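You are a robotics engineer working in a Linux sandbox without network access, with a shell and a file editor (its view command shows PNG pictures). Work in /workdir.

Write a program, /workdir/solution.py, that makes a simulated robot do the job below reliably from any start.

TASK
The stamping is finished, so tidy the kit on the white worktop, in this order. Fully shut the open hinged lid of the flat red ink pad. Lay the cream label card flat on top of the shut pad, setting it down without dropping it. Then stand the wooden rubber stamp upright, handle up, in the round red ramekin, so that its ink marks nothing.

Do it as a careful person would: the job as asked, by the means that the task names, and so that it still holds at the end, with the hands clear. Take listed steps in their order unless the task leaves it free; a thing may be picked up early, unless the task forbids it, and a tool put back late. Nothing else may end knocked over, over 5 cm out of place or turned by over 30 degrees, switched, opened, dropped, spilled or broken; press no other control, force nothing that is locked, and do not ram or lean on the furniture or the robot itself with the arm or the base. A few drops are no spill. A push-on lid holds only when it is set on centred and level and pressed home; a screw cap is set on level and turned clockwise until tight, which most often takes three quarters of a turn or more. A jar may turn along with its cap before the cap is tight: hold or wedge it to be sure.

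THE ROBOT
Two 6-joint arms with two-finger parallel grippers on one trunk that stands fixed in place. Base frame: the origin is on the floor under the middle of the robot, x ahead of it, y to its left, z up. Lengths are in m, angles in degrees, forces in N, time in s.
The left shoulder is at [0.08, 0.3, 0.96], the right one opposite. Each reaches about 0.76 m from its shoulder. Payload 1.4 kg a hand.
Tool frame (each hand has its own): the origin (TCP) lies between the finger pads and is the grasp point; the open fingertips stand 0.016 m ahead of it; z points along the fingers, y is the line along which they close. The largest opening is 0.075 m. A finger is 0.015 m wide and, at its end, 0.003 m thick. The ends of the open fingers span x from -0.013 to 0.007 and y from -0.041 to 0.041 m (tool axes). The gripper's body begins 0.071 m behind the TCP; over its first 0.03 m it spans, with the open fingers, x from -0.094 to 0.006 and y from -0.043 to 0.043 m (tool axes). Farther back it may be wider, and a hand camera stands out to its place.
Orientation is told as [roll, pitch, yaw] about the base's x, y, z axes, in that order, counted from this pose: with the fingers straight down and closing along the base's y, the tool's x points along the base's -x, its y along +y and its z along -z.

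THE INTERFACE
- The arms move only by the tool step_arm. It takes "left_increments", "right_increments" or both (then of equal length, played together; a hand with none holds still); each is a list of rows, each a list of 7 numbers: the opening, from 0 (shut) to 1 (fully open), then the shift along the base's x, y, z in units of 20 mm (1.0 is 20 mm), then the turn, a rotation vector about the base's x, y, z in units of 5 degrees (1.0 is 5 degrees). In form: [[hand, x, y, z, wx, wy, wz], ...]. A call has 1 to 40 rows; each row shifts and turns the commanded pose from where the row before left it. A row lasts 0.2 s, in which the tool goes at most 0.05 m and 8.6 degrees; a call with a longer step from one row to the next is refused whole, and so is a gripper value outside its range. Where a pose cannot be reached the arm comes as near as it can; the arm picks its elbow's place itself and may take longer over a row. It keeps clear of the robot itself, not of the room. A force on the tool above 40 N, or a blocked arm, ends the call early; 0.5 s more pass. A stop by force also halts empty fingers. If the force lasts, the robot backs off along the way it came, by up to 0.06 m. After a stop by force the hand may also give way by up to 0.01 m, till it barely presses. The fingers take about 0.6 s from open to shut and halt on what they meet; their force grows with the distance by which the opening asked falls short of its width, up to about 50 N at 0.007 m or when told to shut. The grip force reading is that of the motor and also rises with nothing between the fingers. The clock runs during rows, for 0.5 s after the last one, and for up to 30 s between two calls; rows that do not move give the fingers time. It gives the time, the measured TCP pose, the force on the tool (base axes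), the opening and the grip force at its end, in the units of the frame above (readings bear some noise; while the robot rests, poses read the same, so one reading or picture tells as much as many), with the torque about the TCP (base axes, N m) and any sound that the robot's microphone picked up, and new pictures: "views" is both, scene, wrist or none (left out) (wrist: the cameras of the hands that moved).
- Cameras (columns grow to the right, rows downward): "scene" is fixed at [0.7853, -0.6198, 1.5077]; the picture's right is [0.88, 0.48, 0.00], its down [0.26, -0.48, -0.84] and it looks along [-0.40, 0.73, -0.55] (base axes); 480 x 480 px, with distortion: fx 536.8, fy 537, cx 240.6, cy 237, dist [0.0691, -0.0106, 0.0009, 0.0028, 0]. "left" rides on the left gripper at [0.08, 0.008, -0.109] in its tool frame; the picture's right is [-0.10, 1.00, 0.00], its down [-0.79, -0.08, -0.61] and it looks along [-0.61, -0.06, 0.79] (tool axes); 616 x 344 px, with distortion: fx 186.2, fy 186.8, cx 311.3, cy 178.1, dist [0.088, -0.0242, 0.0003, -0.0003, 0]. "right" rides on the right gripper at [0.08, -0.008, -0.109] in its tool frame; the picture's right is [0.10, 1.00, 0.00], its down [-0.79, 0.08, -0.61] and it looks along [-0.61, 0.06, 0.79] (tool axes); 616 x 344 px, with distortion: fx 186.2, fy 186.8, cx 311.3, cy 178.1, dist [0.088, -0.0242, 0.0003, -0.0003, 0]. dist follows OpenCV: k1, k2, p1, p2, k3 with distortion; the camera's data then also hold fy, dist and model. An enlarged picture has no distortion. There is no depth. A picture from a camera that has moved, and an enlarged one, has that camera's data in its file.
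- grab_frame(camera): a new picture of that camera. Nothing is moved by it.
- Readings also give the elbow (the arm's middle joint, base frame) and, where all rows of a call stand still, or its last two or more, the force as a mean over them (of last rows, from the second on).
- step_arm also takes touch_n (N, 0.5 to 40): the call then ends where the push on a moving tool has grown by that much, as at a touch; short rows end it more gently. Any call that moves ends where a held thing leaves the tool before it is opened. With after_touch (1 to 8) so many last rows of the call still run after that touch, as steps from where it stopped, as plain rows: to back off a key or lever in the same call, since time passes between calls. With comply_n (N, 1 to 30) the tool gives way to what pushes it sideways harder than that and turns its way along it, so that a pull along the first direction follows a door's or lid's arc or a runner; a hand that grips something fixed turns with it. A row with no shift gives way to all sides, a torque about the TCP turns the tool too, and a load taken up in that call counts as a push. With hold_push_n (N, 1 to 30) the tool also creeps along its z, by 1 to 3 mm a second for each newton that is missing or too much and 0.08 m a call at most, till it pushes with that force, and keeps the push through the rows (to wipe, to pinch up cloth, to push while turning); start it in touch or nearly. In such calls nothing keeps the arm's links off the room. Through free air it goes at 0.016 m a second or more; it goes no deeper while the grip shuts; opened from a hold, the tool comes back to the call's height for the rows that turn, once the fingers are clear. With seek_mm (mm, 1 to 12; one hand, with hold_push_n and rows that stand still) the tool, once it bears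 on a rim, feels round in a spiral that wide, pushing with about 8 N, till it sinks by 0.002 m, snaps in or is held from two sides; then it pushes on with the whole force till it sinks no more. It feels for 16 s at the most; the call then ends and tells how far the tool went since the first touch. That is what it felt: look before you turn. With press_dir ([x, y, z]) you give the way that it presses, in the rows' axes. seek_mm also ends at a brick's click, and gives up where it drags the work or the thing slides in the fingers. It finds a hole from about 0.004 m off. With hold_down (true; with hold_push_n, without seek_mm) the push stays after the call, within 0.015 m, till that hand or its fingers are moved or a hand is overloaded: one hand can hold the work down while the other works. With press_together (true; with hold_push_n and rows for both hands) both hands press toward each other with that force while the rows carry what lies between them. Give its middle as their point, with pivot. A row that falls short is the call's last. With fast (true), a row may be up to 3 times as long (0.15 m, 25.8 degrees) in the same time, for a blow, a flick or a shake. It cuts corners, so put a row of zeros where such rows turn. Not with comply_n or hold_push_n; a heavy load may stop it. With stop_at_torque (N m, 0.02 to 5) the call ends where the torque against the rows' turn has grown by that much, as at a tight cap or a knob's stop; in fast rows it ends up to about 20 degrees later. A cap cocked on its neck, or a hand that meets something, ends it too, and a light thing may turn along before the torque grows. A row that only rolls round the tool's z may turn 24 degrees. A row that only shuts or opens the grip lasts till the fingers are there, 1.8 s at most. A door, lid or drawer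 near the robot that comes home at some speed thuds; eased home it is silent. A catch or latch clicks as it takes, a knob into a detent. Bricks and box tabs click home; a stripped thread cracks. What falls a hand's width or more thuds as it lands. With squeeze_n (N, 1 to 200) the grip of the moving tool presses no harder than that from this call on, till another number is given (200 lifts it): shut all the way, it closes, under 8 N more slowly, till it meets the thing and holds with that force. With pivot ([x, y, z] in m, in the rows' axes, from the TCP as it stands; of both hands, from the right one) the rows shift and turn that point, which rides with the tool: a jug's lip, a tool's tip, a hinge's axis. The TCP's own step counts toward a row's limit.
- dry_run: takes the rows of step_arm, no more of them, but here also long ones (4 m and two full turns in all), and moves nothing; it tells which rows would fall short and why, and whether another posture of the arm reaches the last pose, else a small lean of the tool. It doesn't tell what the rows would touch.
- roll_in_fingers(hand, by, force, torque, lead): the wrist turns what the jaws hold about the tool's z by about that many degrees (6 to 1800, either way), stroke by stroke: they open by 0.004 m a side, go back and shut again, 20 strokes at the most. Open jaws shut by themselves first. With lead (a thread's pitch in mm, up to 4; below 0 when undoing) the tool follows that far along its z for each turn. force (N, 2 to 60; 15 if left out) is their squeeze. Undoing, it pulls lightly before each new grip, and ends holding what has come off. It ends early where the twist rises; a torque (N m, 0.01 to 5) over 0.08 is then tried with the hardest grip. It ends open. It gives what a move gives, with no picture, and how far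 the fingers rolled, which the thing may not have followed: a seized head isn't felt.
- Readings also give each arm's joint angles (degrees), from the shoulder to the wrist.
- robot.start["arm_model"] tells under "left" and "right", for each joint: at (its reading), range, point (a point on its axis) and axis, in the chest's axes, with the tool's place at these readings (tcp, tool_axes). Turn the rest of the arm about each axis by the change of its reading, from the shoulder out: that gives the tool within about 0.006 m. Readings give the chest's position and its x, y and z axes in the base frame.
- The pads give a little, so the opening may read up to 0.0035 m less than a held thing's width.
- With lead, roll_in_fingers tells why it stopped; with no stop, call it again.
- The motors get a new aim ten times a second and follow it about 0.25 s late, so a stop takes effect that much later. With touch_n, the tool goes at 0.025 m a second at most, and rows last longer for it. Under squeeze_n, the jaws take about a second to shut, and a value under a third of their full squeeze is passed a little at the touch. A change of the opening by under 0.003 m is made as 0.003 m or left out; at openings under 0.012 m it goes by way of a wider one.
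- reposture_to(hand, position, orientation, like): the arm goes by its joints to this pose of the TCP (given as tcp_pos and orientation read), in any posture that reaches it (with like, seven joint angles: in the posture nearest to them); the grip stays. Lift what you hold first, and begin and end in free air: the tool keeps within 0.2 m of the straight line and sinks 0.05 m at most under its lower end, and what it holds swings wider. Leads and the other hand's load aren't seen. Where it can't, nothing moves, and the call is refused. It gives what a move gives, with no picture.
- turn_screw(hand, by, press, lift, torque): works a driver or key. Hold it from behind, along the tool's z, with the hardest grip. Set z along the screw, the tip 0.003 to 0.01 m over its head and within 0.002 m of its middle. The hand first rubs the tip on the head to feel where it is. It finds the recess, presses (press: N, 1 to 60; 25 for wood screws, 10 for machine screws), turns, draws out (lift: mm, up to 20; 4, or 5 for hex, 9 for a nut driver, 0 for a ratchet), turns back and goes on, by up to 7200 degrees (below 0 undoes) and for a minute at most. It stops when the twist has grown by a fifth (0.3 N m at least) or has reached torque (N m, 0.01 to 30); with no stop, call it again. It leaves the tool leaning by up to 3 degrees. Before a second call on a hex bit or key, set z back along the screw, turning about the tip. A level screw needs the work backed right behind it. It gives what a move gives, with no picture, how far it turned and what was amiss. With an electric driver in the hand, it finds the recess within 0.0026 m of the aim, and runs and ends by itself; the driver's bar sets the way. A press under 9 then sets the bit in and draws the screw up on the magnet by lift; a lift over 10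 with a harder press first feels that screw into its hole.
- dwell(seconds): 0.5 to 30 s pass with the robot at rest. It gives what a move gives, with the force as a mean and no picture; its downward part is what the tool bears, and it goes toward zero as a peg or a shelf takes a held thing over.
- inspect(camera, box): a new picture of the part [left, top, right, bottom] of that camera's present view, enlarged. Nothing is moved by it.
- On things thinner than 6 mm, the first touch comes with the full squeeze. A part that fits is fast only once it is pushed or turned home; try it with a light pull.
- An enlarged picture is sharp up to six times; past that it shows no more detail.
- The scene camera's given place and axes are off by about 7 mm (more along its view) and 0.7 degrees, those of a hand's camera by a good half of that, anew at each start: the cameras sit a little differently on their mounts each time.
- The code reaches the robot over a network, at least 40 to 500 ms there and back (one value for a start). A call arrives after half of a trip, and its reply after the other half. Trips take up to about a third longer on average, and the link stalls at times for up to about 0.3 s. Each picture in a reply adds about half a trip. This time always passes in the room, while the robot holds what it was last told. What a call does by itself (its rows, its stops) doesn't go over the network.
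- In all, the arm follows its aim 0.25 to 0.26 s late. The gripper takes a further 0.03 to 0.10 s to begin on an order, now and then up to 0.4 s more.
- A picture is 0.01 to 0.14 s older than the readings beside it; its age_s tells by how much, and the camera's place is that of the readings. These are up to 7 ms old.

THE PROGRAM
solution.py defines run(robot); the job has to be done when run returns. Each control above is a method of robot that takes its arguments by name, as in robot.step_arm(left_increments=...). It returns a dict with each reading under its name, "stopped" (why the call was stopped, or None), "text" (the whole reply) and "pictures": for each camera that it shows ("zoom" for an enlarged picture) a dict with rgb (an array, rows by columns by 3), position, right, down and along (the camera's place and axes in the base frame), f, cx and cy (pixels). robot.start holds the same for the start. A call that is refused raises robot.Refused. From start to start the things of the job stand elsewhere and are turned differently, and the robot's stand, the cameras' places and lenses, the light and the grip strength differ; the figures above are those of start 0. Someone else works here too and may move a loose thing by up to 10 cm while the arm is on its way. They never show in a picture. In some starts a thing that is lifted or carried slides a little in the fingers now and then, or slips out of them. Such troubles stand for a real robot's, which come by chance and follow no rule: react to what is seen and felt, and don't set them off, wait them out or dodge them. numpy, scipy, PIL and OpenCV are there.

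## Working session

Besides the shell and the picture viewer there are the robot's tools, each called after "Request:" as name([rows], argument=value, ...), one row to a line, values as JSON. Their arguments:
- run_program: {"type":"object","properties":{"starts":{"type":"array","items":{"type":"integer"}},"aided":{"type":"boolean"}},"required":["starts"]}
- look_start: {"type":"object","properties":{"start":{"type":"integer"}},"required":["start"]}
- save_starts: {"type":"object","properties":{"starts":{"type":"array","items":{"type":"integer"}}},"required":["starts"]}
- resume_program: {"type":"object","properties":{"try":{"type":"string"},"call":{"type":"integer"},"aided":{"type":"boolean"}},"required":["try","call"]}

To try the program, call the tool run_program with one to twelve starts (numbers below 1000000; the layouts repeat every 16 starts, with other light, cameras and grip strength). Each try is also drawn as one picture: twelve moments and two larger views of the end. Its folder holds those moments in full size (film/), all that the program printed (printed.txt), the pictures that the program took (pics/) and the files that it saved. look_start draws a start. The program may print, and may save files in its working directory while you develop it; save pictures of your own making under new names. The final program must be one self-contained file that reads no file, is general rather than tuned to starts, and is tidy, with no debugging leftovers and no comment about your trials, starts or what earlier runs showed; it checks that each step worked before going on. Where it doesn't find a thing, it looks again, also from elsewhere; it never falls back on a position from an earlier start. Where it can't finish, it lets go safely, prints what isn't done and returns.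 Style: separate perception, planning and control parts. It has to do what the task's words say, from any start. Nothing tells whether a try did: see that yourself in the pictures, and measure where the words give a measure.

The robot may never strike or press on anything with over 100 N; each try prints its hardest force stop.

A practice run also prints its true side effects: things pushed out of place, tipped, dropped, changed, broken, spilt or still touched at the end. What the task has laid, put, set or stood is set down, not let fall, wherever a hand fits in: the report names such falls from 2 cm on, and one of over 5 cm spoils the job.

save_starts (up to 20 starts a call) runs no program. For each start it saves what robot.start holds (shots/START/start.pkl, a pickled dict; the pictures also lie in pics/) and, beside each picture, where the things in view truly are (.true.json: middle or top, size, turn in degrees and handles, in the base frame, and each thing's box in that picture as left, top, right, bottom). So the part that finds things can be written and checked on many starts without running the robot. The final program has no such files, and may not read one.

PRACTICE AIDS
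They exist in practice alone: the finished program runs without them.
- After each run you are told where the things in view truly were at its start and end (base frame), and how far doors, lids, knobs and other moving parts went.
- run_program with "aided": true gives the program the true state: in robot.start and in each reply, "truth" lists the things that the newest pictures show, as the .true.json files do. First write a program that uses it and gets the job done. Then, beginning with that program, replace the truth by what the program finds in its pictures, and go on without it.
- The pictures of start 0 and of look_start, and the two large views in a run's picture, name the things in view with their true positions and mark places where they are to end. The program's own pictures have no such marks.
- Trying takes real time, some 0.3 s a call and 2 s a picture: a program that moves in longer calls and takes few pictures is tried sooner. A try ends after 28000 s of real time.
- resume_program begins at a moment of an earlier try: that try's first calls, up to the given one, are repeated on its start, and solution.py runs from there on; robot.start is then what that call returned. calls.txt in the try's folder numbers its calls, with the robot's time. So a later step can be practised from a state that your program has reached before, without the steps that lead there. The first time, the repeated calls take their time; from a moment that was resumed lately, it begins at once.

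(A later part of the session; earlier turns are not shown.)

```bash
cd /workdir && cat src/30_planning.py
```

```text
# ======================================================================================
# Planning: room and reach
# ======================================================================================

class Failed(Exception):
    """A step of the job cannot be done."""


class Interrupted(Exception):
    """A move was stopped before its end."""


@dataclass
class Solid:
    """An obstacle: a box, with its upright edges rounded outward by a radius."""
    pose: np.ndarray
    low: tuple
    high: tuple
    radius: float = 0.0

    def distance(self, points):
        local = apply(inverse(self.pose), points)
        beyond = np.maximum(np.subtract(self.low, local), local - self.high)
        flat = (np.linalg.norm(np.maximum(beyond[:, :2], 0), axis=1)
                + np.minimum(beyond[:, :2].max(1), 0) - self.radius)
        sides = np.c_[flat, beyond[:, 2]]
        return np.linalg.norm(np.maximum(sides, 0), axis=1) + np.minimum(sides.max(1), 0)


# Along a finger: z, its least x and its thickness.
FINGER_SECTIONS = [(0.0167, -0.006, 0.003), (0.010, -0.011, 0.004), (0.003, -0.015, 0.005), (-0.007, -0.021, 0.007),
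                   (-0.023, -0.032, 0.010), (-0.037, -0.045, 0.016), (-0.05, -0.06, 0.022), (-0.07, -0.085, 0.027)]
# The gripper's body, its motor and the camera on its bracket: x, y, z and radius.
HAND_BALLS = np.array(
    [(x, y, z, 0.008) for x in (-0.086, -0.058, -0.03, -0.002) for y in (-0.035, 0, 0.035) for z in (-0.079, -0.095)]
    + [(-0.044, 0, z, 0.036) for z in (-0.125, -0.15)]
    + [(0.02, 0, -0.14, 0.015), (0.055, 0, -0.14, 0.015), (0.088, 0, -0.119, 0.024)])
# For each load: the opening that holds it and the clearance that it is carried with.
CARRYING = {"card": (0.001, 0.012), "stamp": (0.03, 0.02)}


def hand_balls(opening, tips):
    fingers = [(x, sense * (opening / 2 + y), z, 0) for z, least, thickness in FINGER_SECTIONS if tips or z < 0
               for x in (least, least / 2, 0.006) for y in (0, thickness) for sense in (-1, 1)]
    return np.vstack([fingers, HAND_BALLS])


FINGERTIPS = hand_balls(0, True)[hand_balls(0, True)[:, 2] > -0.01, :3]
BULK = {"card": np.array([(x, y, 0) for x in np.linspace(-1, 1, 5) for y in (-1, 0, 1)]) * [*CARD_HALF, 0],
        "stamp": np.vstack([box((*-STAMP_HALF, 0), (*STAMP_HALF, 0.017)), lathe((KNOB_RADIUS, 0.066), count=8)])}


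def between(a, b, share):
    """The pose that lies this share of the straight way from a to b."""
    turn = rotation_vector(b[:3, :3] @ a[:3, :3].T)
    return frame(rotation(turn * share) @ a[:3, :3], a[:3, 3] + share * (b[:3, 3] - a[:3, 3]))


def tip_at(point, axes):
    """The tool's pose with the fingertips at a point."""
    return frame(axes, point - axes @ TIP)


def touching(point, axes):
    """The tool's pose with the lowest part of the shut fingertips at a point."""
    tips = FINGERTIPS @ axes.T
    lowest = tips[:, 2].min()
    return frame(axes, point - (*tips[tips[:, 2] < lowest + 0.001, :2].mean(0), lowest))


class Space:
    """What an arm can reach and how much room it has there."""

    def __init__(self, belief, side, ignored=()):
        self.belief, self.side, self.arm = belief, side, belief.arms[side]
        self.solids = [solid for name in ("edge", "pad", "lid", "ramekin", "stamp", "other hand")
                       if name not in ignored for solid in self.solids_of(name)]

    def solids_of(self, name):
        belief = self.belief
        if name == "other hand":
            other = belief.hand(SIDES[self.side == "left"])
            return [Solid(other, (-0.05, 0, -0.22), (0.06, 0, 0.02), 0.05)]
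        if name == "edge":
            edge = belief.pose("edge") if "edge" in belief.things else standing((0.32, 0, 0), 0)
            return [Solid(edge, (0, -2, -1), (2, 2, 0)), Solid(edge, (0.33, -2, 0), (2, 2, 0.035))]
        thing = "pad" if name == "lid" else name
        if thing not in belief.things or belief.holder(thing):
            return []
        pose = belief.pose(thing)
        if name == "pad":
            return [Solid(pose, (*-PAD_HALF, 0), (*PAD_HALF, 0.014))]
        if name == "lid":
            return [Solid(pose @ lid_frame(belief.angle("pad")),
                          (-PAD_HALF[0], -LID_LENGTH, 0), (PAD_HALF[0], 0, LID_THICKNESS))]
        if name == "ramekin":
            return [Solid(pose, (0, 0, 0), (0, 0, RAMEKIN_HEIGHT), RAMEKIN_RADIUS)]
        return [Solid(pose, (*-STAMP_HALF, 0), (*STAMP_HALF, 0.02)),
                Solid(pose, (0, 0, 0), (0, 0, KNOB_HEIGHT + KNOB_RADIUS), KNOB_RADIUS)]

    def distance(self, points):
        return np.min([solid.distance(points) for solid in self.solids], axis=0)

    def joints(self, pose):
        return self.arm.joints(self.belief.reading_for(self.side, pose))

    def room(self, pose, joints, opening, tips=True):
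        """Clearance as a share of what is wanted: little at the fingertips, more farther up."""
        balls = hand_balls(opening, tips)
        _, _, elbow, knuckle, wrist, _ = self.arm.chain(joints)[1] - UP * NOMINAL_WORKTOP
        points = np.vstack([apply(pose, balls[:, :3]), wrist, np.linspace(knuckle, elbow, 4)])
        radii = np.r_[balls[:, 3], np.full(5, 0.042)]
        wanted = np.r_[np.clip(0.2 * (TIP[2] - balls[:, 2]), 0.008, 0.025), np.full(5, 0.03)]
        return ((self.distance(points) - radii) / wanted).min()

    def ease(self, poses, opening, tips=True):
        """Up to 2 for poses with plenty of reach and room; far below 0 where either is lacking."""
        reach, room = 1.0, 1.0
        for pose in poses:
            joints = self.joints(pose)
            reach = min(reach, (self.arm.margin(joints) - 3) / 20)
            if reach < 0:
                return -np.inf
            room = min(room, self.room(pose, joints, opening, tips))
            if room < 0.25:
                return -np.inf
        return reach + room

    def way(self, goal, opening):
        """Joint waypoints that take the empty hand to a pose, lifting it as far as the way needs."""
        start, end = self.arm.joints(self.belief.readings[self.side]), self.joints(goal)

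        def room(waypoints):
            steps = [a + (b - a) * share for a, b in zip([start, *waypoints], waypoints)
                     for share in np.linspace(0, 1, int(abs(b - a).max() / 4) + 2)[1:]]
            return min(self.room(self.belief.hand(self.side, self.arm.pose(q)), q, opening) for q in steps)

        wanted, best = min(1.5, 0.9 * room([start]), 0.9 * self.room(goal, end, opening)), (-np.inf, None)
        for lift in (0, 6, 12, 20, 30):
            raised = np.array([0, -lift, 0, 0, 0, 0])
            waypoints = [start + raised, end + raised, end] if lift else [end]
            best = max(best, (room(waypoints), waypoints), key=lambda way: way[0])
            if best[0] >= wanted:
                break
        return best[1]

    def way_with(self, load, grip, start, goal):
        """The lowest poses above start and goal between which a held thing can be carried, or None."""
        bulk, (opening, clearance) = apply(grip, BULK[load]), CARRYING[load]
        for height in np.arange(0.031, 0.125, 0.0125):
            ends = [shifted(pose, UP * (height - apply(pose, bulk)[:, 2].min())) for pose in (start, goal)]
            way = [between(*ends, share) for share in np.linspace(0, 1, 11)]
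            if (self.distance(np.vstack([apply(pose, bulk) for pose in way])).min() > clearance
                    and self.ease(way, opening) > 0.6):
                return ends
        return None


# ======================================================================================
# Planning: the moves of the job
# ======================================================================================

HOVER = 0.05
PINCH_LEAN, PINCH_OPENING = 70, 0.062
LAY_LEANS = (55, 62, 70)
CARD_INSIDE = 0.008
CARD_LEEWAY = np.array([0.017, 0.014])

# Poses from which a hand looks over the worktop: side, place, azimuth, lean, roll.
WATCH_POSES = {"left": frame(tool_axes(-8, 45), (0.31, 0.31, 0.27)),
               "right": frame(tool_axes(30, 47), (0.30, -0.20, 0.27))}
LOOKOUTS = [(side, frame(tool_axes(*posture), place)) for side, place, posture in [
    ("left", (0.34, 0.27, 0.21), (-10, 33, 0)),
    ("left", (0.46, 0.14, 0.19), (-25, 45, -85)),
    ("left", (0.47, 0.26, 0.19), (-5, 45, 70)),
    ("right", (0.33, -0.04, 0.19), (45, 38, 0)),
    ("right", (0.43, 0.02, 0.18), (42, 52, 70)),
    ("left", (0.52, 0.20, 0.17), (-15, 50, 0)),
]]


@dataclass
class Posture:
    side: str
    axes: np.ndarray


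def postures(belief, place, leans, rolls=(0,), swings=(0, -25, 25, -50, 50)):
    """Ways to point either hand at a place, each with how far it departs from the plainest."""
    for side, lean, roll, swing in product(SIDES, leans, rolls, swings):
        azimuth = bearing(place - belief.arms[side].foot) + swing
        yield Posture(side, tool_axes(azimuth, lean, roll)), abs(swing) / 150 + abs(roll) / 300 + abs(lean - leans[0]) / 60


def best_of(rated, what):
    score, choice = max(rated, key=lambda pair: pair[0], default=(-np.inf, None))
    if score == -np.inf:
        raise Failed(f"no hand has the reach and the room to {what}")
    return choice


def spaces(belief, ignored=()):
    return {side: Space(belief, side, ignored) for side in SIDES}


# ---- the lid

def lid_sweep(belief, axes):
    """Poses that bring the fingertips down behind the open lid and then along its arc."""
    pad, angle = belief.pose("pad"), belief.angle("pad")

    def behind(turn, inward, gap):
        return tip_at(apply(pad @ lid_frame(turn), (0, inward - LID_LENGTH, LID_THICKNESS + gap)), axes)

    first = behind(angle, -0.006, 0.028)
    arc = [behind(turn, 0.014, 0.002) for turn in np.linspace(angle, min(30, angle - 10), 6)]
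    return [shifted(first, UP * 0.02 - axes[:, 2] * 0.03), first, *arc]


def plan_lid_sweep(belief):
    whole, lidless = spaces(belief), spaces(belief, ("lid",))

    def rate(posture):
        poses = lid_sweep(belief, posture.axes)
        return min(whole[posture.side].ease(poses[:2], 0), lidless[posture.side].ease(poses[3::2], 0))

    return best_of(((rate(posture) - cost, posture)
                    for posture, cost in postures(belief, belief.place("pad"), (45, 35, 55, 65), (0, -60, 60))),
                   "push the lid")


def lid_catch(belief):
    """Where to press the lid home: near its free edge, above the tray."""
    return apply(belief.pose("pad") @ lid_frame(belief.angle("pad")), (0, 0.018 - LID_LENGTH, LID_THICKNESS))


def plan_touch(belief, points, what):
    """A posture in which the shut fingertips can come down on the first point and slide through the others."""
    space = spaces(belief)

    def rate(posture):
        poses = [touching(point, posture.axes) for point in points]
        poses += [shifted(pose, UP * HOVER) for pose in (poses[0], poses[-1])]
        return space[posture.side].ease(poses, 0, tips=False)

    return best_of(((rate(posture) - cost, posture)
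                    for posture, cost in postures(belief, np.mean(points, axis=0), (40, 30, 50, 60), (0, -60, 60))),
                   what)


# ---- the card on the worktop

def card_inside_edge(belief):
    """How far the card's middle lies within the worktop's front edge, and how far it juts out."""
    card = inverse(belief.pose("edge")) @ belief.pose("card")
    return card[0, 3], -apply(card, BULK["card"])[:, 0].min()


def card_can_be_pinched(belief):
    inside, overhang = card_inside_edge(belief)
    return inside < CARD_INSIDE + 0.003 + max(0, (overhang + inside - 0.033) / 2)


def card_touch(belief):
    """Where to press on the card so that the worktop still bears the finger at its edge."""
    return belief.place("card") + AHEAD * 0.012 + UP * 0.001


def plan_card_route(belief):
    """Shifts, from where it lies, that slide the card to the front edge past the other things."""
    card, edge = belief.pose("card"), belief.pose("edge")
    outward = (CARD_INSIDE - card_inside_edge(belief)[0]) * edge[:3, 0]
    space, corners = Space(belief, "left", ("edge", "other hand")), apply(card, BULK["card"])
    cloth = SEARCH_AREA[belief.pink_votes >= 2][::3]

    def clearance(shift):
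        to_cloth = np.linalg.norm(corners[:, None] + shift - cloth, axis=2).min(initial=1) - 0.018
        return min(space.distance(corners + shift).min(), to_cloth, 0.02)

    def rate(route):
        gaps = [clearance(a + (b - a) * share) for a, b in zip([0 * outward, *route], route)
                for share in np.linspace(0, 1, 9)[1:]]
        length = np.linalg.norm(np.diff([0 * outward, *route], axis=0), axis=1).sum()
        return min(gaps) + np.mean(gaps) - 0.1 * length

    routes = [[outward]]
    for aside in np.outer([0.015, 0.03, 0.05, 0.075, 0.1, 0.13], [-1, 1]).ravel():
        routes += [[outward + aside * edge[:3, 1]], [aside * edge[:3, 1], outward + aside * edge[:3, 1]]]
    return max(routes if np.linalg.norm(outward) > 0.015 else routes[:1], key=rate)


def level(axes):
    """The level direction in which the fingers point."""
    return heading(bearing(axes[:, 2]))


def card_pinch(belief, axes):
    """The tool's pose to pinch the card's overhang, the card's pose in the shut fingers and its depth in them.

    The fingers slope, so the rising lower one lifts the card's near end while its far end stays down.
    """
    card, edge, forward = belief.pose("card"), belief.pose("edge"), level(axes)
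    inside, slope = card_inside_edge(belief)[0], np.radians(90 - PINCH_LEAN)
    near = (CARD_HALF / np.maximum(abs(forward @ card[:3, :2]), 1e-6)).min()
    far = (BULK["card"] @ card[:3, :3].T @ forward).max()
    skew = forward @ edge[:3, 0]
    depth = min(0.02, near - 0.012, near - (inside + 0.0045 + 0.006 * np.sqrt(1 - skew**2)) / skew)
    tip_height = (far + near - depth) * np.sin(slope)
    tip = card[:3, 3] + forward * (depth - near + tip_height * np.tan(slope)) + UP * tip_height
    lifted = rotation(np.cross(UP, forward) * (90 - PINCH_LEAN)) @ card[:3, :3]
    pose = tip_at(tip, axes)
    return pose, inverse(pose) @ frame(lifted, tip + axes[:, 2] * (near - depth)), depth


def card_drawn_in(belief, pinch):
    """The pinching tool's pose, moved over the worktop as far as the things there allow."""
    space = Space(belief, "left", ("edge", "other hand"))
    free = space.distance(apply(belief.pose("card"), BULK["card"])).min()
    return shifted(pinch, level(pinch[:3, :3]) * np.clip(free - 0.01, 0, 0.03))


def plan_card_pinch(belief):
    """A posture to pinch the card in, such that the same hand can carry it to the pad and lay it well."""
    space, rated = spaces(belief), []
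    for side, roll, azimuth in product(SIDES, (-90, 90), (0, -15, 15, -30, 30)):
        axes = tool_axes(azimuth, PINCH_LEAN, roll)
        pinch, grip, depth = card_pinch(belief, axes)
        taking = space[side].ease([pinch, shifted(pinch, -level(axes) * 0.03)], PINCH_OPENING, tips=False)
        if depth > 0.009 and taking > 0:
            putting = best_put(space[side], "card", grip, pinch)[0]
            merit = min(taking, 1.4) + putting + min(depth / 0.018, 1) - abs(azimuth) / 100
            rated.append((merit, Posture(side, axes)))
    return best_of(rated, "carry the card to the pad")


# ---- the card on the pad

def card_lay(axes, grip, place):
    """Poses that lay the held card with its middle on a place, and the opening at the second.

    At the first the card's far end touches down. At the second the lower fingertip, and the card's
    near end with it, has sunk to just above the surface.
    """
    held = frame(axes) @ grip
    corners = apply(held, BULK["card"])
    foot, flatten = corners[corners[:, 2].argmin()], righting(held)
    origin = place - foot - flatten @ (held[:3, 3] - foot)
    sunk = origin + foot + flatten @ (axes @ TIP - foot) + UP * 0.005 - level(axes) * 0.003
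    downward = -axes[:, 1] * np.sign(axes[2, 1])
    opening = min(0.06, 2 * (sunk - origin - axes @ TIP) @ downward)
    return frame(axes, origin), tip_at(sunk - downward * opening / 2, axes), opening


def lid_top(belief):
    return belief.place("pad") + UP * PAD_HEIGHT


def card_release(belief, sunk, opening):
    """Poses that draw the lower finger from under the card, past the pad's rim, down and away."""
    back, pad = -level(sunk[:3, :3]), Solid(belief.pose("pad"), (*-PAD_HALF, -1), (*PAD_HALF, 1))
    tips = apply(sunk, hand_balls(opening, True)[:, :3])
    tips = tips[tips[:, 2] < PAD_HEIGHT + 0.015]
    way = next(way for way in np.arange(0.016, 0.2, 0.002) if pad.distance(tips + back * way).min() > 0.003)
    dipped = shifted(sunk, back * (way + 0.004) - UP * 0.014)
    return [shifted(sunk, back * way), dipped, shifted(dipped, back * 0.015),
            shifted(dipped, back * 0.02 + UP * HOVER)]


def card_puts(space, grip, start):
    """Axes to lay the held card with, rated by reach, room, steepness and how it lines up with the pad."""
    belief = space.belief
    roll = max((-90, 90), key=lambda roll: tool_axes(0, PINCH_LEAN, roll)[2, 1] * start[2, 1])
    for lean, azimuth in product(LAY_LEANS, range(-80, 81, 10)):
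        axes = tool_axes(azimuth, lean, roll)
        lay, sunk, opening = card_lay(axes, grip, lid_top(belief))
        ease = space.ease([lay], 0, tips=False)
        if ease > 0:
            ease = min(ease, space.ease([sunk, *card_release(belief, sunk, opening)[1:]], opening, tips=False))
            lying = frame(righting(lay @ grip)) @ lay @ grip
            askew = abs(wrapped(yaw_of(lying) - yaw_of(belief.pose("pad")), 180))
            yield min(ease, 1.5) - askew / 60 - (lean - LAY_LEANS[0]) / 30, lay


def card_off_centre(belief):
    """Where the card's middle lies along and across the lid, or None if it does not lie on it."""
    offset = apply(inverse(belief.pose("pad")), belief.place("card"))
    on_lid = offset[2] > 0.8 * PAD_HEIGHT and (abs(offset[:2]) < PAD_HALF).all()
    return offset[:2] if on_lid and not belief.holder("card") else None


def card_nudge(belief, axes):
    """Poses between which the shut fingertips push the card's jutting edge back over the lid."""
    pad, offset = belief.pose("pad"), card_off_centre(belief)
    axis = np.argmax(abs(offset) - CARD_LEEWAY)
    outward = pad[:3, axis] * np.sign(offset[axis])
    extent = (BULK["card"] @ belief.pose("card")[:3, :3].T @ outward).max()
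    near = (CARD_HALF / np.maximum(abs(outward @ belief.pose("card")[:3, :2]), 1e-6)).min()
    pose = touching(belief.place("card") - UP * 0.008, axes)
    tips = apply(pose, FINGERTIPS)
    front = ((tips[tips[:, 2] < PAD_HEIGHT + 0.002] - pad[:3, 3]) @ outward).min()
    ends = abs(offset[axis]) + extent + 0.008, max(PAD_HALF[axis] + 0.001, near)
    return [shifted(pose, outward * (end - front)) for end in ends]


def plan_card_nudge(belief):
    space = spaces(belief)

    def rate(posture):
        start, end = card_nudge(belief, posture.axes)
        return space[posture.side].ease([shifted(start, UP * HOVER), start, end], 0, tips=False)

    return best_of(((rate(posture) - cost, posture)
                    for posture, cost in postures(belief, belief.place("card"), (40, 30, 50, 60), (0, -60, 60))),
                   "push the card to the middle of the pad")


# ---- the stamp

def stamp_grasp(belief, axes):
    """The tool's pose with the knob between the pads, a little high so that it has room to sag."""
    knob = apply(belief.pose("stamp"), UP * KNOB_HEIGHT)
    return frame(axes, knob - UP * 0.004 * (knob[2] > 0.04))


def stamp_set(axes, grip, place):
    """The tool's pose, turned as little as need be from the axes, with the held stamp standing on a place."""
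    axes = righting(frame(axes) @ grip) @ axes
    return frame(axes, place - axes @ grip[:3, 3])


def ramekin_floor(belief):
    return belief.place("ramekin") + UP * RAMEKIN_FLOOR


def stamp_puts(space, grip, start):
    """Poses to stand the held stamp in the ramekin with, rated by reach and room."""
    floor = ramekin_floor(space.belief)
    axes = stamp_set(start[:3, :3], grip, floor)[:3, :3]
    for swing in (0, -25, 25, -50, 50):
        turn = bearing(floor - space.arm.foot) + swing - bearing(axes[:, 2])
        down = stamp_set(rotation(UP * turn) @ axes, grip, floor)
        yield space.ease([down, stamp_released(down)], 0.05, tips=False) - abs(swing) / 150, down


def stamp_released(pose):
    return shifted(pose, UP * 0.015 - pose[:3, 2] * 0.06)


def plan_stamp_grasp(belief):
    space, rated = spaces(belief, ("stamp",)), []
    for posture, cost in postures(belief, belief.place("stamp"), (45, 35, 55, 62)):
        grasp = stamp_grasp(belief, posture.axes)
        taking = space[posture.side].ease([grasp, shifted(grasp, -grasp[:3, 2] * 0.06)], FULL_OPENING)
        if taking > 0:
            putting = best_put(space[posture.side], "stamp", inverse(grasp) @ belief.pose("stamp"), grasp)[0]
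            rated.append((min(taking, putting) - cost, posture))
    return best_of(rated, "move the stamp into the ramekin")


# ---- carrying

def best_put(space, load, grip, start):
    """The rating of the best pose to put a held thing down with, that pose and the way to it."""
    puts = (card_puts if load == "card" else stamp_puts)(space, grip, start)
    for rating, goal in sorted(puts, key=lambda put: -put[0])[:6]:
        way = space.way_with(load, grip, start, goal) if rating > -np.inf else None
        if way:
            return rating, goal, way
    return -np.inf, None, None
```

```bash
cd /workdir && cat src/40_control.py && cat dev/hook.py dev/build.sh dev/lg.sh
```

```text
# ======================================================================================
# Control
# ======================================================================================

JOINT_STIFFNESS = np.array([80, 80, 80, 10, 10, 10])  # N m per radian
USUAL_LAG = np.array([0.2, 0.55, 0.5, 0.4, 0.3, 0.3])  # degrees that a moving joint trails its command
LARGEST_LAG = 2.2


class Arm:
    """Moves one soft arm: it leads each joint by the lag that it has shown and by the load that it is to bear."""

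    def __init__(self, robot, belief, side):
        self.robot, self.belief, self.side, self.model = robot, belief, side, belief.arms[side]
        self.opening, self.width, self.clicked = FULL_OPENING, FULL_OPENING, False
        self.lag = np.array([-USUAL_LAG, USUAL_LAG])
        self.start_afresh()

    @property
    def pose(self):
        return self.belief.hand(self.side)

    @property
    def tip(self):
        return apply(self.pose, TIP)

    @property
    def aimed(self):
        return self.belief.hand(self.side, self.model.pose(self.target))

    def start_afresh(self):
        """Take the present reading for the robot's command, which is unknown after a stop."""
        self.command, self.target, self.lead = self.belief.readings[self.side], self._read_joints(), np.zeros(6)

    def _read_joints(self):
        return self.model.joints(self.belief.readings[self.side])

    def _joints_for(self, pose):
        return self.model.joints(self.belief.reading_for(self.side, pose))

    def _aim(self, joints, push=0.0):
        """The joint command that brings the arm to these angles with the tips pushing down so hard."""
        self.lead = np.clip(self.lead + 2 * (joints - self.target), *self.lag)
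        self.target = joints
        tool, points, ways = self.model.chain(joints)
        torques = (np.cross(apply(tool, TIP) - points, -UP * push) * ways).sum(1)
        aim = joints + self.lead + np.degrees(torques / JOINT_STIFFNESS)
        return np.clip(aim, self.model.low - (0, 0, 6, 0, 0, 0) + 1, self.model.high - 1)

    def _play(self, aims, openings=None, **options):
        """Send joint commands as rows, split where a step would be too long."""
        rows = []
        for aim, opening in zip(aims, [self.opening] * len(aims) if openings is None else openings):
            goal = self.model.pose(aim)
            shift = goal[:3, 3] - self.command[:3, 3]
            turn = rotation_vector(goal[:3, :3] @ self.command[:3, :3].T)
            count = int(max(np.linalg.norm(shift) / 0.04, np.linalg.norm(turn) / 8)) + 1
            rows += [np.r_[opening / FULL_OPENING, shift / count / 0.02, turn / count / 5].tolist()] * count
            self.command, self.opening = goal, opening
        for first in range(0, len(rows), 40):
            reply = self.robot.step_arm(**{self.side + "_increments": rows[first:first + 40]}, **options)
            for side in SIDES:
                self.belief.moved_to(side, read_pose(reply, side))
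            self.width = reply[self.side + "_grip_width"]
            self.clicked |= "click" in str(reply.get("heard"))
            if reply["stopped"] or any("out of reach" in key for key in reply):
                self.start_afresh()
                raise Interrupted(reply["stopped"] or "the arm fell short")

    def _play_free(self, targets):
        """Move through free air and learn how far each joint trails in the direction that it last went."""
        before, aims = self._read_joints(), [self._aim(joints) for joints in targets]
        self._play(aims + aims[-1:])
        now = self._read_joints()
        trail = np.clip(aims[-1] - now, -LARGEST_LAG, LARGEST_LAG)
        went = np.array([before - now, now - before]) > 0.15
        self.lag += 0.6 * (trail - self.lag) * (went & np.isclose(self.lead, self.lag))
        self.lag = np.array([np.min([*self.lag, trail], axis=0), np.max([*self.lag, trail], axis=0)])

    def _line(self, start, goal, step):
        distance, turn = gap_between(start, goal)
        count = int(max(distance / step, turn / min(7, 400 * step))) + 1
        return [self._joints_for(between(start, goal, k / count)) for k in range(1, count + 1)]

    def _lines(self, poses, step):
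        return [joints for ends in zip([self.aimed, *poses], poses) for joints in self._line(*ends, step)]

    def travel(self, goal, opening):
        """Take the empty hand to a pose through free air."""
        self.opening, targets = opening, [self.target]
        for waypoint in Space(self.belief, self.side).way(goal, opening):
            distance, turn = gap_between(self.model.pose(targets[-1]), self.model.pose(waypoint))
            count = int(max(distance / 0.03, turn / 7, abs(waypoint - targets[-1]).max() / 6)) + 1
            targets += list(np.linspace(targets[-1], waypoint, count + 1)[1:])
        self._play_free(targets[1:])

    def glide(self, *poses, step=0.015):
        """Move through poses on straight lines in free air, so far a row."""
        self._play_free(self._lines(poses, step))

    def brush(self, *poses, step=0.006):
        """Move through poses on straight lines where the hand may touch something."""
        aims = [self._aim(joints) for joints in self._lines(poses, step)]
        self._play(aims + aims[-1:])

    def settle(self, pose, step=0.015, tolerance=0.0015):
        """Move to a pose and lead the joints on till the readings agree with it."""
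        self.glide(pose, step=step)
        for _ in range(5):
            distance, turn = gap_between(self.pose, pose)
            if distance < tolerance and turn < 0.8:
                break
            error = self.target - self._read_joints()
            self.lead = np.select([error < -0.06, error > 0.06], list(self.lag), self.lead)
            self._play_free([self.target])

    def grip(self, opening, rows=1, toward=None, **options):
        """Open or shut the fingers over so many rows, moving toward a pose meanwhile if one is given."""
        start, shares = self.aimed, np.r_[np.linspace(0, 1, rows + 1)[1:], 1, 1]
        aims = [self._aim(self.target if toward is None else self._joints_for(between(start, toward, share)))
                for share in shares]
        self._play(aims, np.interp(shares, (0, 1), (min(self.opening, self.width), opening)), **options)

    def wait(self, seconds):
        self._play([self._aim(self.target)] * int(seconds * 5))

    def press(self, pose, force):
        """Bring the fingertips to a pose close by and push down there."""
        joints = self._joints_for(pose)
        self._play([self._aim(joints, force * share) for share in (0.4, 0.8, 1, 1)])

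    def slide(self, shift, force, tolerance=0.0015):
        """Draw the pressing fingertips along a level shift; returns how far they went."""
        start, wanted = self.tip, shift
        for _ in range(6):
            aims = [self._aim(joints, force) for joints in self._lines([shifted(self.aimed, wanted)], 0.008)]
            self._play(aims + aims[-1:])
            wanted = (start + shift - self.tip) * (1, 1, 0)
            if np.linalg.norm(wanted) < tolerance:
                break
            wanted *= min(0.8, 0.02 / np.linalg.norm(wanted))
        return (self.tip - start) * (1, 1, 0)

    def lift_off(self, height):
        """Take the load off without moving the fingertips, then raise them."""
        self.target, self.lead = self._read_joints(), np.zeros(6)
        self.glide(shifted(self.pose, UP * height), step=0.01)




# ---- dev hook (never part of the final program)
import pickle, time, traceback
_LOG=[]; _T={}; _N={'pad':'ink pad','ramekin':'ramekin','stamp':'rubber stamp','card':'label card'}
def _log(*a):
    with open('log.txt','a') as f: print(*a,file=f)
def _keep(*e):
    with open('log.pkl','ab') as f: pickle.dump(e,f)
class _Proxy:
    def __init__(s,r): s._r=r; s.start=r.start; s.Refused=r.Refused; s.n=0; s.t=0; _keep('start',{},r.start)
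    def __getattr__(s,k):
        def call(**kw):
            rep=getattr(s._r,k)(**kw); s.n+=1; s.t=rep.get('time_s',s.t); _keep(k,kw,rep)
            for t in rep.get('truth',[]): _T[t['name']]=t
            if rep.get('heard') or rep.get('stopped'): _log('      !!',s.n,rep.get('heard'),rep.get('stopped'))
            return rep
        return call
def _truth():
    o=''
    for n,m in _N.items():
        if m in _T: t=_T[m]; o+=f" {n[:2]}({t['centre'][0]*1000:.0f},{t['centre'][1]*1000:.0f},{(t['foot_top_z'][0] if n!='card' else t['centre'][2]-.0005)*1000-910:.0f},y{t['yaw']:.0f},t{t['tilt']:.0f})"
    if 'ink pad lid' in _T: o+=f" lid{_T['ink pad lid']['now']}"
    return o
def _est(b):
    o=''
    for n in THINGS:
        if n in b.things:
            p=b.pose(n); o+=f" {n[:2]}({p[0,3]*1000:.0f},{p[1,3]*1000:.0f},{p[2,3]*1000:.0f},y{yaw_of(p):.0f},t{tilt_of(p):.0f})"
    if 'pad' in b.things: o+=f" lid{b.angle('pad'):.1f}"
    if 'edge' in b.things: o+=f" e{b.place('edge')[0]*1000:.0f}"
    return o
def _wrap(cls,name,post):
    f=getattr(cls,name)
    def g(self,*a,**k):
        r=f(self,*a,**k); post(self,r,a,k); return r
    setattr(cls,name,g)
_u=View._undistorted
def _und(self,p):
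    r=_u(self,p); self.rgb=r[0].clip(0,255).astype(np.uint8); return r
View._undistorted=_und
_study=Eyes.study
def _studied(self,view,sought=()):
    b=self.belief; _keep('before',{'camera':view.camera,'sought':tuple(sought),'fingers':set(self.fingers_seen)},dict(state=b.state,cov=b.covariance,slots=b.slots,things={n:vars(t) for n,t in b.things.items()},readings=b.readings))
    seen=_study(self,view,sought); im=view.rgb[...,::-1].copy(); cam=b.camera(view.camera,view.given)
    for n in (*THINGS,'edge'):
        if n in b.things:
            l=SHAPES[n].outline(view,inverse(cam)@b.pose(n),b.angle(n))
            for u in l.pixels[view.shows(l.pixels)]: cv2.circle(im,(int(u[0]*16),int(u[1]*16)),10,(0,200,0) if n in seen else (255,0,0),-1,cv2.LINE_AA,4)
    cv2.imwrite(f'v{_P.n:03d}.jpg',im)
    _log(f"  v{_P.n:03d} {view.camera[:2]} saw {''.join(n[0] if n in seen else '-' for n in (*THINGS,'edge'))} want {''.join(n[0] for n in sought)} moved {''.join(n[0] for n in self.moved)} E{_est(b)}")
    return seen
Eyes.study=_studied
def _moved(name):
    def post(self,r,a,k):
        e=untwist(inverse(self.aimed)@self.pose); e=self.pose[:3,:3]@e[3:]
        _log(f"  {_P.n:4d} {_P.t:5.0f}s {self.side[0]} {name} tip{(self.tip*1000).round().astype(int).tolist()} err{e.round(1).tolist()} w{self.width*1000:.1f} T{_truth()}")
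    return post
for _m in ('travel','glide','brush','settle','grip','press','slide'): _wrap(Arm,_m,_moved(_m))
def _announce(name):
    f=getattr(Job,name)
    def g(self,*a,**k):
        _log('==',name,_P.n); _P.marks.append(f'{name.split(chr(95))[0]}{_P.n}'); return f(self,*a,**k)
    setattr(Job,name,g)
for _m in [m for m in vars(Job) if m.split('_')[0] in('tip','press','drag','pinch','put','nudge','grasp','review','let','turn','get')]: _announce(_m)
_run=run
def run(robot):
    global _P
    _P=_Proxy(robot); _P.marks=[]; t=time.time()
    try: _run(_P)
    except Exception: _log(traceback.format_exc()); print(traceback.format_exc()[-600:])
    print(' '.join(_P.marks),f'calls {_P.n} sim {_P.t:.0f}s real {time.time()-t:.0f}s')
#!/bin/bash
# build.sh [extra files...]  -> solution.py
cd /workdir; cat src/*.py "$@" > solution.py; cat src/*.py > dev/prog.py; python3 -c "import ast;ast.parse(open('/workdir/solution.py').read())"
#!/bin/bash
# lg.sh run [drop-pattern things] : compact log
sed -E "s/ (${2:-ra|st})\([^)]*\)//g; s/ +/ /g; s/, /,/g" /workdir/runs/$1/log.txt | awk '{ if ($4=="settle" && $1==last) next; last=$1; print }'
```

```bash
cd /workdir && cat src/50_job.py
```

```text
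# ======================================================================================
# The job
# ======================================================================================

ATTEMPTS = 4
PRESS_FORCES = (3, 6, 9, 12, 16, 20, 25, 30)
DRAG_FORCE = 3.5
STAMP_SQUEEZE = 30
LEAST_WIDTH = {"card": 0.0002, "stamp": 0.012}


class Job:
    def __init__(self, robot):
        self.eyes = Eyes(robot)
        self.belief = self.eyes.belief
        self.arms = {side: Arm(robot, self.belief, side) for side in SIDES}
        self.arm = self.arms["left"]
        self.taken_from = None

    @property
    def idle_side(self):
        return SIDES[self.arm.side == "left"]

    @property
    def load(self):
        return next((name for name in BULK if self.belief.holder(name)), None)

    def use(self, side):
        """Hand the work to one arm; the other withdraws to where it watches."""
        if side != self.arm.side:
            self.withdraw()
            self.arm = self.arms[side]
        return self.arm

    def withdraw(self):
        self.arm.travel(WATCH_POSES[self.arm.side], FULL_OPENING)

    def persist(self, step, done, tries, complaint):
        """Repeat a step till it has had its effect, getting clear after each move that was stopped."""
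        for _ in range(tries):
            if done():
                return
            try:
                step()
            except Interrupted as reason:
                print(f"A move was stopped: {reason}")
                self.get_clear()
        if not done():
            raise Failed(complaint)

    def get_clear(self):
        with suppress(Interrupted):
            self.arm.lift_off(0.02)
        self.arm.start_afresh()
        if self.load:
            self.still_holds()

    # ---- looking

    def survey(self):
        """Raise the hands and look until everything has been found."""
        for arm in self.arms.values():
            arm.glide(shifted(arm.pose, (-0.025, 0, 0.13)), step=0.03)
        for side, arm in self.arms.items():
            arm.travel(WATCH_POSES[side], FULL_OPENING)
            self.eyes.measure_fingers(side)
        everything = (*THINGS, "edge")
        for camera in ("scene", *SIDES):
            self.eyes.look(camera, everything)
        for count, (side, pose) in enumerate(LOOKOUTS, 1):
            self.use(side).travel(pose, FULL_OPENING)
            self.eyes.measure_fingers(side)
            self.eyes.look(side, everything)
            missing = [name for name in everything if name not in self.belief.things]
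            if count >= 2 and not missing:
                return
        raise Failed("could not find: " + ", ".join(missing))

    def overview(self):
        """Refresh where everything stands, with the cameras that are not at work."""
        self.eyes.look("scene")
        self.eyes.zoom(self.idle_side, np.mean([self.belief.place(name) for name in THINGS], axis=0), half_width=0.2)

    def glance(self, *names):
        """Look at things with the working hand, and with the other cameras if it misses one."""
        place, seen = np.mean([self.belief.place(name) for name in names], axis=0), set()
        for camera in (self.arm.side, "scene", self.idle_side):
            seen |= self.eyes.zoom(camera, place, names)
            if seen >= set(names):
                return True
        return False

    def find(self, *names):
        """Look at things until they are seen at rest, if need be from elsewhere."""
        lookouts = iter(LOOKOUTS)
        for _ in range(len(LOOKOUTS) + ATTEMPTS):
            self.eyes.moved.clear()
            if self.glance(*names):
                if not self.eyes.moved & set(names):
                    return
                self.arm.wait(1)
                continue
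            side, pose = next(lookouts, (None, None))
            if side is None:
                break
            if self.load:
                self.arm.glide(shifted(self.arm.pose, UP * 0.02 - level(self.arm.pose[:3, :3]) * 0.01))
            else:
                self.use(side).travel(pose, FULL_OPENING)
            self.eyes.look(self.arm.side, names)
        raise Failed("lost sight of the " + " and the ".join(names))

    def approach(self, names, plan, hover, opening):
        """Plan, take the hand to the plan's hover pose and look; gives no posture if things were elsewhere."""
        self.overview()
        posture = plan()
        goal = hover(posture.axes)
        self.use(posture.side).travel(goal, opening)
        before = [self.belief.pose(name) for name in names]
        self.find(*names)
        changes = [gap_between(pose, self.belief.pose(name)) for name, pose in zip(names, before)]
        changes.append(gap_between(self.arm.pose, goal))
        return posture.axes if (np.array(changes) < (0.015, 10)).all() and self.arm.side == posture.side else None

    # ---- carrying

    def take(self, name, pose):
        """Note that the fingers have shut on a thing; tells whether they did."""
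        self.taken_from = self.belief.place(name) * (1, 1, 0)
        self.belief.expect(name, pose, holder=self.arm.side)
        return self.still_holds()

    def still_holds(self):
        """Tell by the fingers' width whether the load is there; if it is not, find where it lies."""
        name, arm = self.load, self.arm
        if arm.width > LEAST_WIDTH[name]:
            return True
        pose = self.belief.pose(name)
        print(f"The {name} is not in the fingers.")
        self.belief.expect(name, standing((*pose[:2, 3], 0), yaw_of(pose)))
        arm.grip(0.045, squeeze_n=200)
        arm.glide(shifted(arm.pose, -arm.pose[:3, 2] * 0.045), shifted(arm.pose, UP * 0.04 - arm.pose[:3, 2] * 0.06))
        self.find(name)
        return False

    def bring(self, target, start):
        """Carry the load to above its target and look; gives the pose to put it down with, unless things changed."""
        belief, name = self.belief, self.load
        _, goal, way = best_put(Space(belief, self.arm.side), name, belief.grip(name), start)
        if way is None:
            raise Failed(f"the hand has not the reach and the room to bring the {name} to the {target}")
        self.arm.glide(way[0], step=0.008)
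        self.arm.glide(way[1])
        if not self.still_holds():
            return None
        before = belief.place(target)
        self.find(target)
        return goal if np.linalg.norm(belief.place(target) - before) < 0.015 else None

    def let_go(self):
        """Put the load back down where it was taken from."""
        belief, arm, name = self.belief, self.arm, self.load
        axes, grip = arm.pose[:3, :3], belief.grip(name)
        if name == "card":
            down, sunk, opening = card_lay(axes, grip, self.taken_from + AHEAD * 0.03)
        else:
            down = sunk = stamp_set(axes, grip, self.taken_from)
            opening = 0.055
        arm.glide(*Space(belief, arm.side).way_with(name, grip, arm.pose, down) or [arm.pose])
        arm.settle(down, step=0.006)
        belief.expect(name, belief.pose(name))
        arm.grip(opening, rows=8, toward=sunk, squeeze_n=200)
        away = shifted(sunk, -level(axes) * 0.04)
        arm.glide(away, shifted(away, UP * HOVER), step=0.008)

    # ---- step 1: the lid

    def pad_is_shut(self):
        return self.belief.things["pad"].angle == 0

    def shut_pad(self):
        self.persist(lambda: self.tip_lid() if self.belief.angle("pad") > 20 else self.press_lid(),
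                     self.pad_is_shut, 3 * ATTEMPTS, "the lid does not stay shut")

    def tip_lid(self):
        """Push the lid from behind until it falls."""
        belief = self.belief
        axes = self.approach(["pad"], lambda: plan_lid_sweep(belief), lambda axes: lid_sweep(belief, axes)[0], 0)
        if axes is None:
            return
        _, first, *arc = lid_sweep(belief, axes)
        self.arm.glide(first)
        self.arm.brush(*arc)
        self.arm.glide(shifted(arc[-1], UP * 0.03))
        belief.expect("pad", belief.pose("pad"), 4)
        self.find("pad")

    def press_lid(self):
        """Press the lid harder and harder until its catch clicks, and see that it is then down."""
        belief = self.belief
        axes = self.approach(["pad"], lambda: plan_touch(belief, [lid_catch(belief)], "press the lid"),
                             lambda axes: touching(lid_catch(belief) + UP * HOVER, axes), 0)
        if axes is None or belief.angle("pad") > 20:
            return
        self.arm.settle(touching(lid_catch(belief) + UP * 0.005, axes), tolerance=0.0025)
        for force in PRESS_FORCES:
            self.arm.press(touching(lid_catch(belief) - UP * 0.001, axes), force)
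            if self.arm.clicked:
                break
        self.arm.lift_off(HOVER)
        belief.expect("pad", belief.pose("pad"), 1)
        self.find("pad")
        if belief.angle("pad") < (5 if self.arm.clicked else 1.8):
            belief.expect("pad", belief.pose("pad"), 0)
        self.arm.clicked = False

    # ---- step 2: the card

    def card_is_laid(self, leeway=CARD_LEEWAY):
        offset = card_off_centre(self.belief)
        return offset is not None and (abs(offset) < leeway).all()

    def lay_card(self):
        nudges = []

        def step():
            if self.load:
                self.put_card(self.arm.pose)
            elif card_off_centre(self.belief) is not None:
                nudges.append(self.nudge_card())
            elif card_can_be_pinched(self.belief):
                self.pinch_card()
            else:
                self.drag_card()

        self.persist(step, lambda: self.card_is_laid(CARD_LEEWAY + 0.003 * len(nudges)),
                     6 * ATTEMPTS, "the card does not come to lie on the pad")

    def drag_card(self):
        """Slide the card under the shut fingertips toward the worktop's edge."""
        belief = self.belief

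        def plan():
            spots = [card_touch(belief) + shift for shift in (0, *plan_card_route(belief))]
            return plan_touch(belief, spots, "slide the card")

        axes = self.approach(["card"], plan, lambda axes: touching(card_touch(belief) + UP * HOVER, axes), 0)
        if axes is None:
            return
        self.arm.settle(touching(card_touch(belief) + UP * 0.005, axes), tolerance=0.0025)
        self.arm.press(touching(card_touch(belief), axes), DRAG_FORCE)
        gone = np.zeros(3)
        for shift in plan_card_route(belief):
            gone += self.arm.slide(shift - gone, DRAG_FORCE)
        self.arm.lift_off(HOVER)
        belief.expect("card", shifted(belief.pose("card"), gone))
        self.find("card")

    def pinch_card(self):
        """Take the card by its overhang."""
        belief = self.belief
        axes = self.approach(
            ["card"], lambda: plan_card_pinch(belief),
            lambda axes: shifted(card_pinch(belief, axes)[0], UP * 0.07 - level(axes) * 0.03), PINCH_OPENING)
        if axes is None or not card_can_be_pinched(belief):
            return
        pinch, grip, _ = card_pinch(belief, axes)
        drawn_in = card_drawn_in(belief, pinch)
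        self.arm.glide(shifted(pinch, -level(axes) * 0.025))
        self.arm.settle(shifted(pinch, -level(axes) * 0.008), step=0.008, tolerance=0.0025)
        self.arm.settle(pinch, step=0.004)
        self.arm.grip(0, rows=8)
        if self.take("card", self.arm.pose @ grip):
            self.put_card(drawn_in)

    def put_card(self, start):
        """Set the card's far end on the lid, lower its near end on the opening finger and draw that away."""
        belief, arm = self.belief, self.arm
        goal = self.bring("pad", start)
        if goal is None:
            return
        belief.unsettle("card")
        for camera in ("scene", self.idle_side):
            self.eyes.zoom(camera, belief.place("card"), ["card"], half_width=0.1)
        lay, sunk, opening = card_lay(goal[:3, :3], belief.grip("card"), lid_top(belief))
        arm.settle(shifted(lay, UP * 0.006), step=0.008, tolerance=0.002)
        arm.glide(lay, step=0.003)
        card = frame(righting(belief.pose("card"))) @ belief.pose("card")
        belief.expect("card", standing(lid_top(belief), yaw_of(card)))
        arm.grip(opening, rows=10, toward=sunk)
        arm.brush(*card_release(belief, sunk, opening), step=0.005)
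        self.find("card", "pad")

    def nudge_card(self):
        """Push a card that juts out over the lid's rim back onto it."""
        belief = self.belief
        axes = self.approach(["card", "pad"], lambda: plan_card_nudge(belief),
                             lambda axes: shifted(card_nudge(belief, axes)[0], UP * HOVER), 0)
        if axes is None or card_off_centre(belief) is None or self.card_is_laid():
            return
        start, end = card_nudge(belief, axes)
        self.arm.settle(start, step=0.01)
        self.arm.brush(end, step=0.003)
        self.arm.glide(start, shifted(start, UP * HOVER), step=0.01)
        belief.expect("card", shifted(belief.pose("card"), 0.6 * (end - start)[:3, 3]))
        self.find("card", "pad")

    # ---- step 3: the stamp

    def stamp_is_home(self):
        stamp = self.belief.pose("stamp")
        offset = stamp[:3, 3] - ramekin_floor(self.belief)
        return not self.load and np.linalg.norm(offset) < 0.016 and tilt_of(stamp) < 10

    def stand_stamp(self):
        self.persist(lambda: self.put_stamp() if self.load else self.grasp_stamp(),
                     self.stamp_is_home, 4 * ATTEMPTS, "the stamp does not come to stand in the ramekin")

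    def grasp_stamp(self):
        """Take the stamp by its knob."""
        belief = self.belief

        def short_of(axes, distance):
            return shifted(stamp_grasp(belief, axes), -axes[:, 2] * distance)

        axes = self.approach(["stamp"], lambda: plan_stamp_grasp(belief),
                             lambda axes: short_of(axes, 0.065), FULL_OPENING)
        if axes is None:
            return
        self.arm.settle(short_of(axes, 0.012), step=0.01, tolerance=0.003)
        self.eyes.moved.clear()
        if not self.glance("stamp") or "stamp" in self.eyes.moved:
            self.arm.glide(short_of(axes, 0.065))
            return
        self.arm.settle(short_of(axes, 0), step=0.006)
        self.arm.grip(0.04)
        self.arm.grip(0, rows=4, squeeze_n=STAMP_SQUEEZE)
        self.take("stamp", belief.pose("stamp"))

    def put_stamp(self):
        """Lower the stamp into the ramekin by stages, centring it by sight at each, and let go."""
        belief, arm = self.belief, self.arm
        goal = self.bring("ramekin", arm.pose)
        if goal is None:
            return

        def above(height):
            return stamp_set(goal[:3, :3], belief.grip("stamp"), ramekin_floor(belief) + UP * height)

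        for height in (0.052, 0.043, 0.022, 0.008):
            for _ in range(3):
                arm.settle(above(height), step=0.008, tolerance=0.002)
                if not self.still_holds():
                    return
                belief.unsettle("stamp")
                self.eyes.zoom(arm.side, belief.place("stamp"), ["stamp", "ramekin"], half_width=0.1)
                if np.linalg.norm((above(height) - arm.pose)[:2, 3]) < 0.003:
                    break
        arm.brush(above(-0.002), step=0.003)
        belief.expect("stamp", standing((*belief.place("stamp")[:2], RAMEKIN_FLOOR), yaw_of(belief.pose("stamp"))),
                      askew=True)
        arm.grip(0.055, rows=4, squeeze_n=200)
        arm.glide(stamp_released(arm.pose), step=0.01)
        self.find("stamp", "ramekin")

    # ---- the end

    def review(self):
        """Withdraw and look at the result; redo what has not held."""
        for _ in range(ATTEMPTS):
            self.withdraw()
            self.overview()
            self.find("pad", "card")
            self.find("stamp", "ramekin")
            if self.card_is_laid(CARD_LEEWAY + 0.009) and self.stamp_is_home():
                return self.withdraw()
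            self.lay_card()
            self.stand_stamp()
        raise Failed("the things do not stay where they were put")

    def give_up(self):
        with suppress(Interrupted):
            if self.load:
                self.let_go()
            self.withdraw()


def run(robot):
    job = Job(robot)
    steps = [("find the things", job.survey), ("shut the ink pad", job.shut_pad),
             ("lay the card on the pad", job.lay_card), ("stand the stamp in the ramekin", job.stand_stamp),
             ("see that it all holds", job.review)]
    for done, (_, step) in enumerate(steps):
        try:
            step()
        except (Failed, Interrupted, robot.Refused) as reason:
            print(f"Not done: {'; '.join(words for words, _ in steps[done:])} ({reason}).")
            return job.give_up()
    print("Done: the pad is shut, the card lies on it and the stamp stands in the ramekin.")
```

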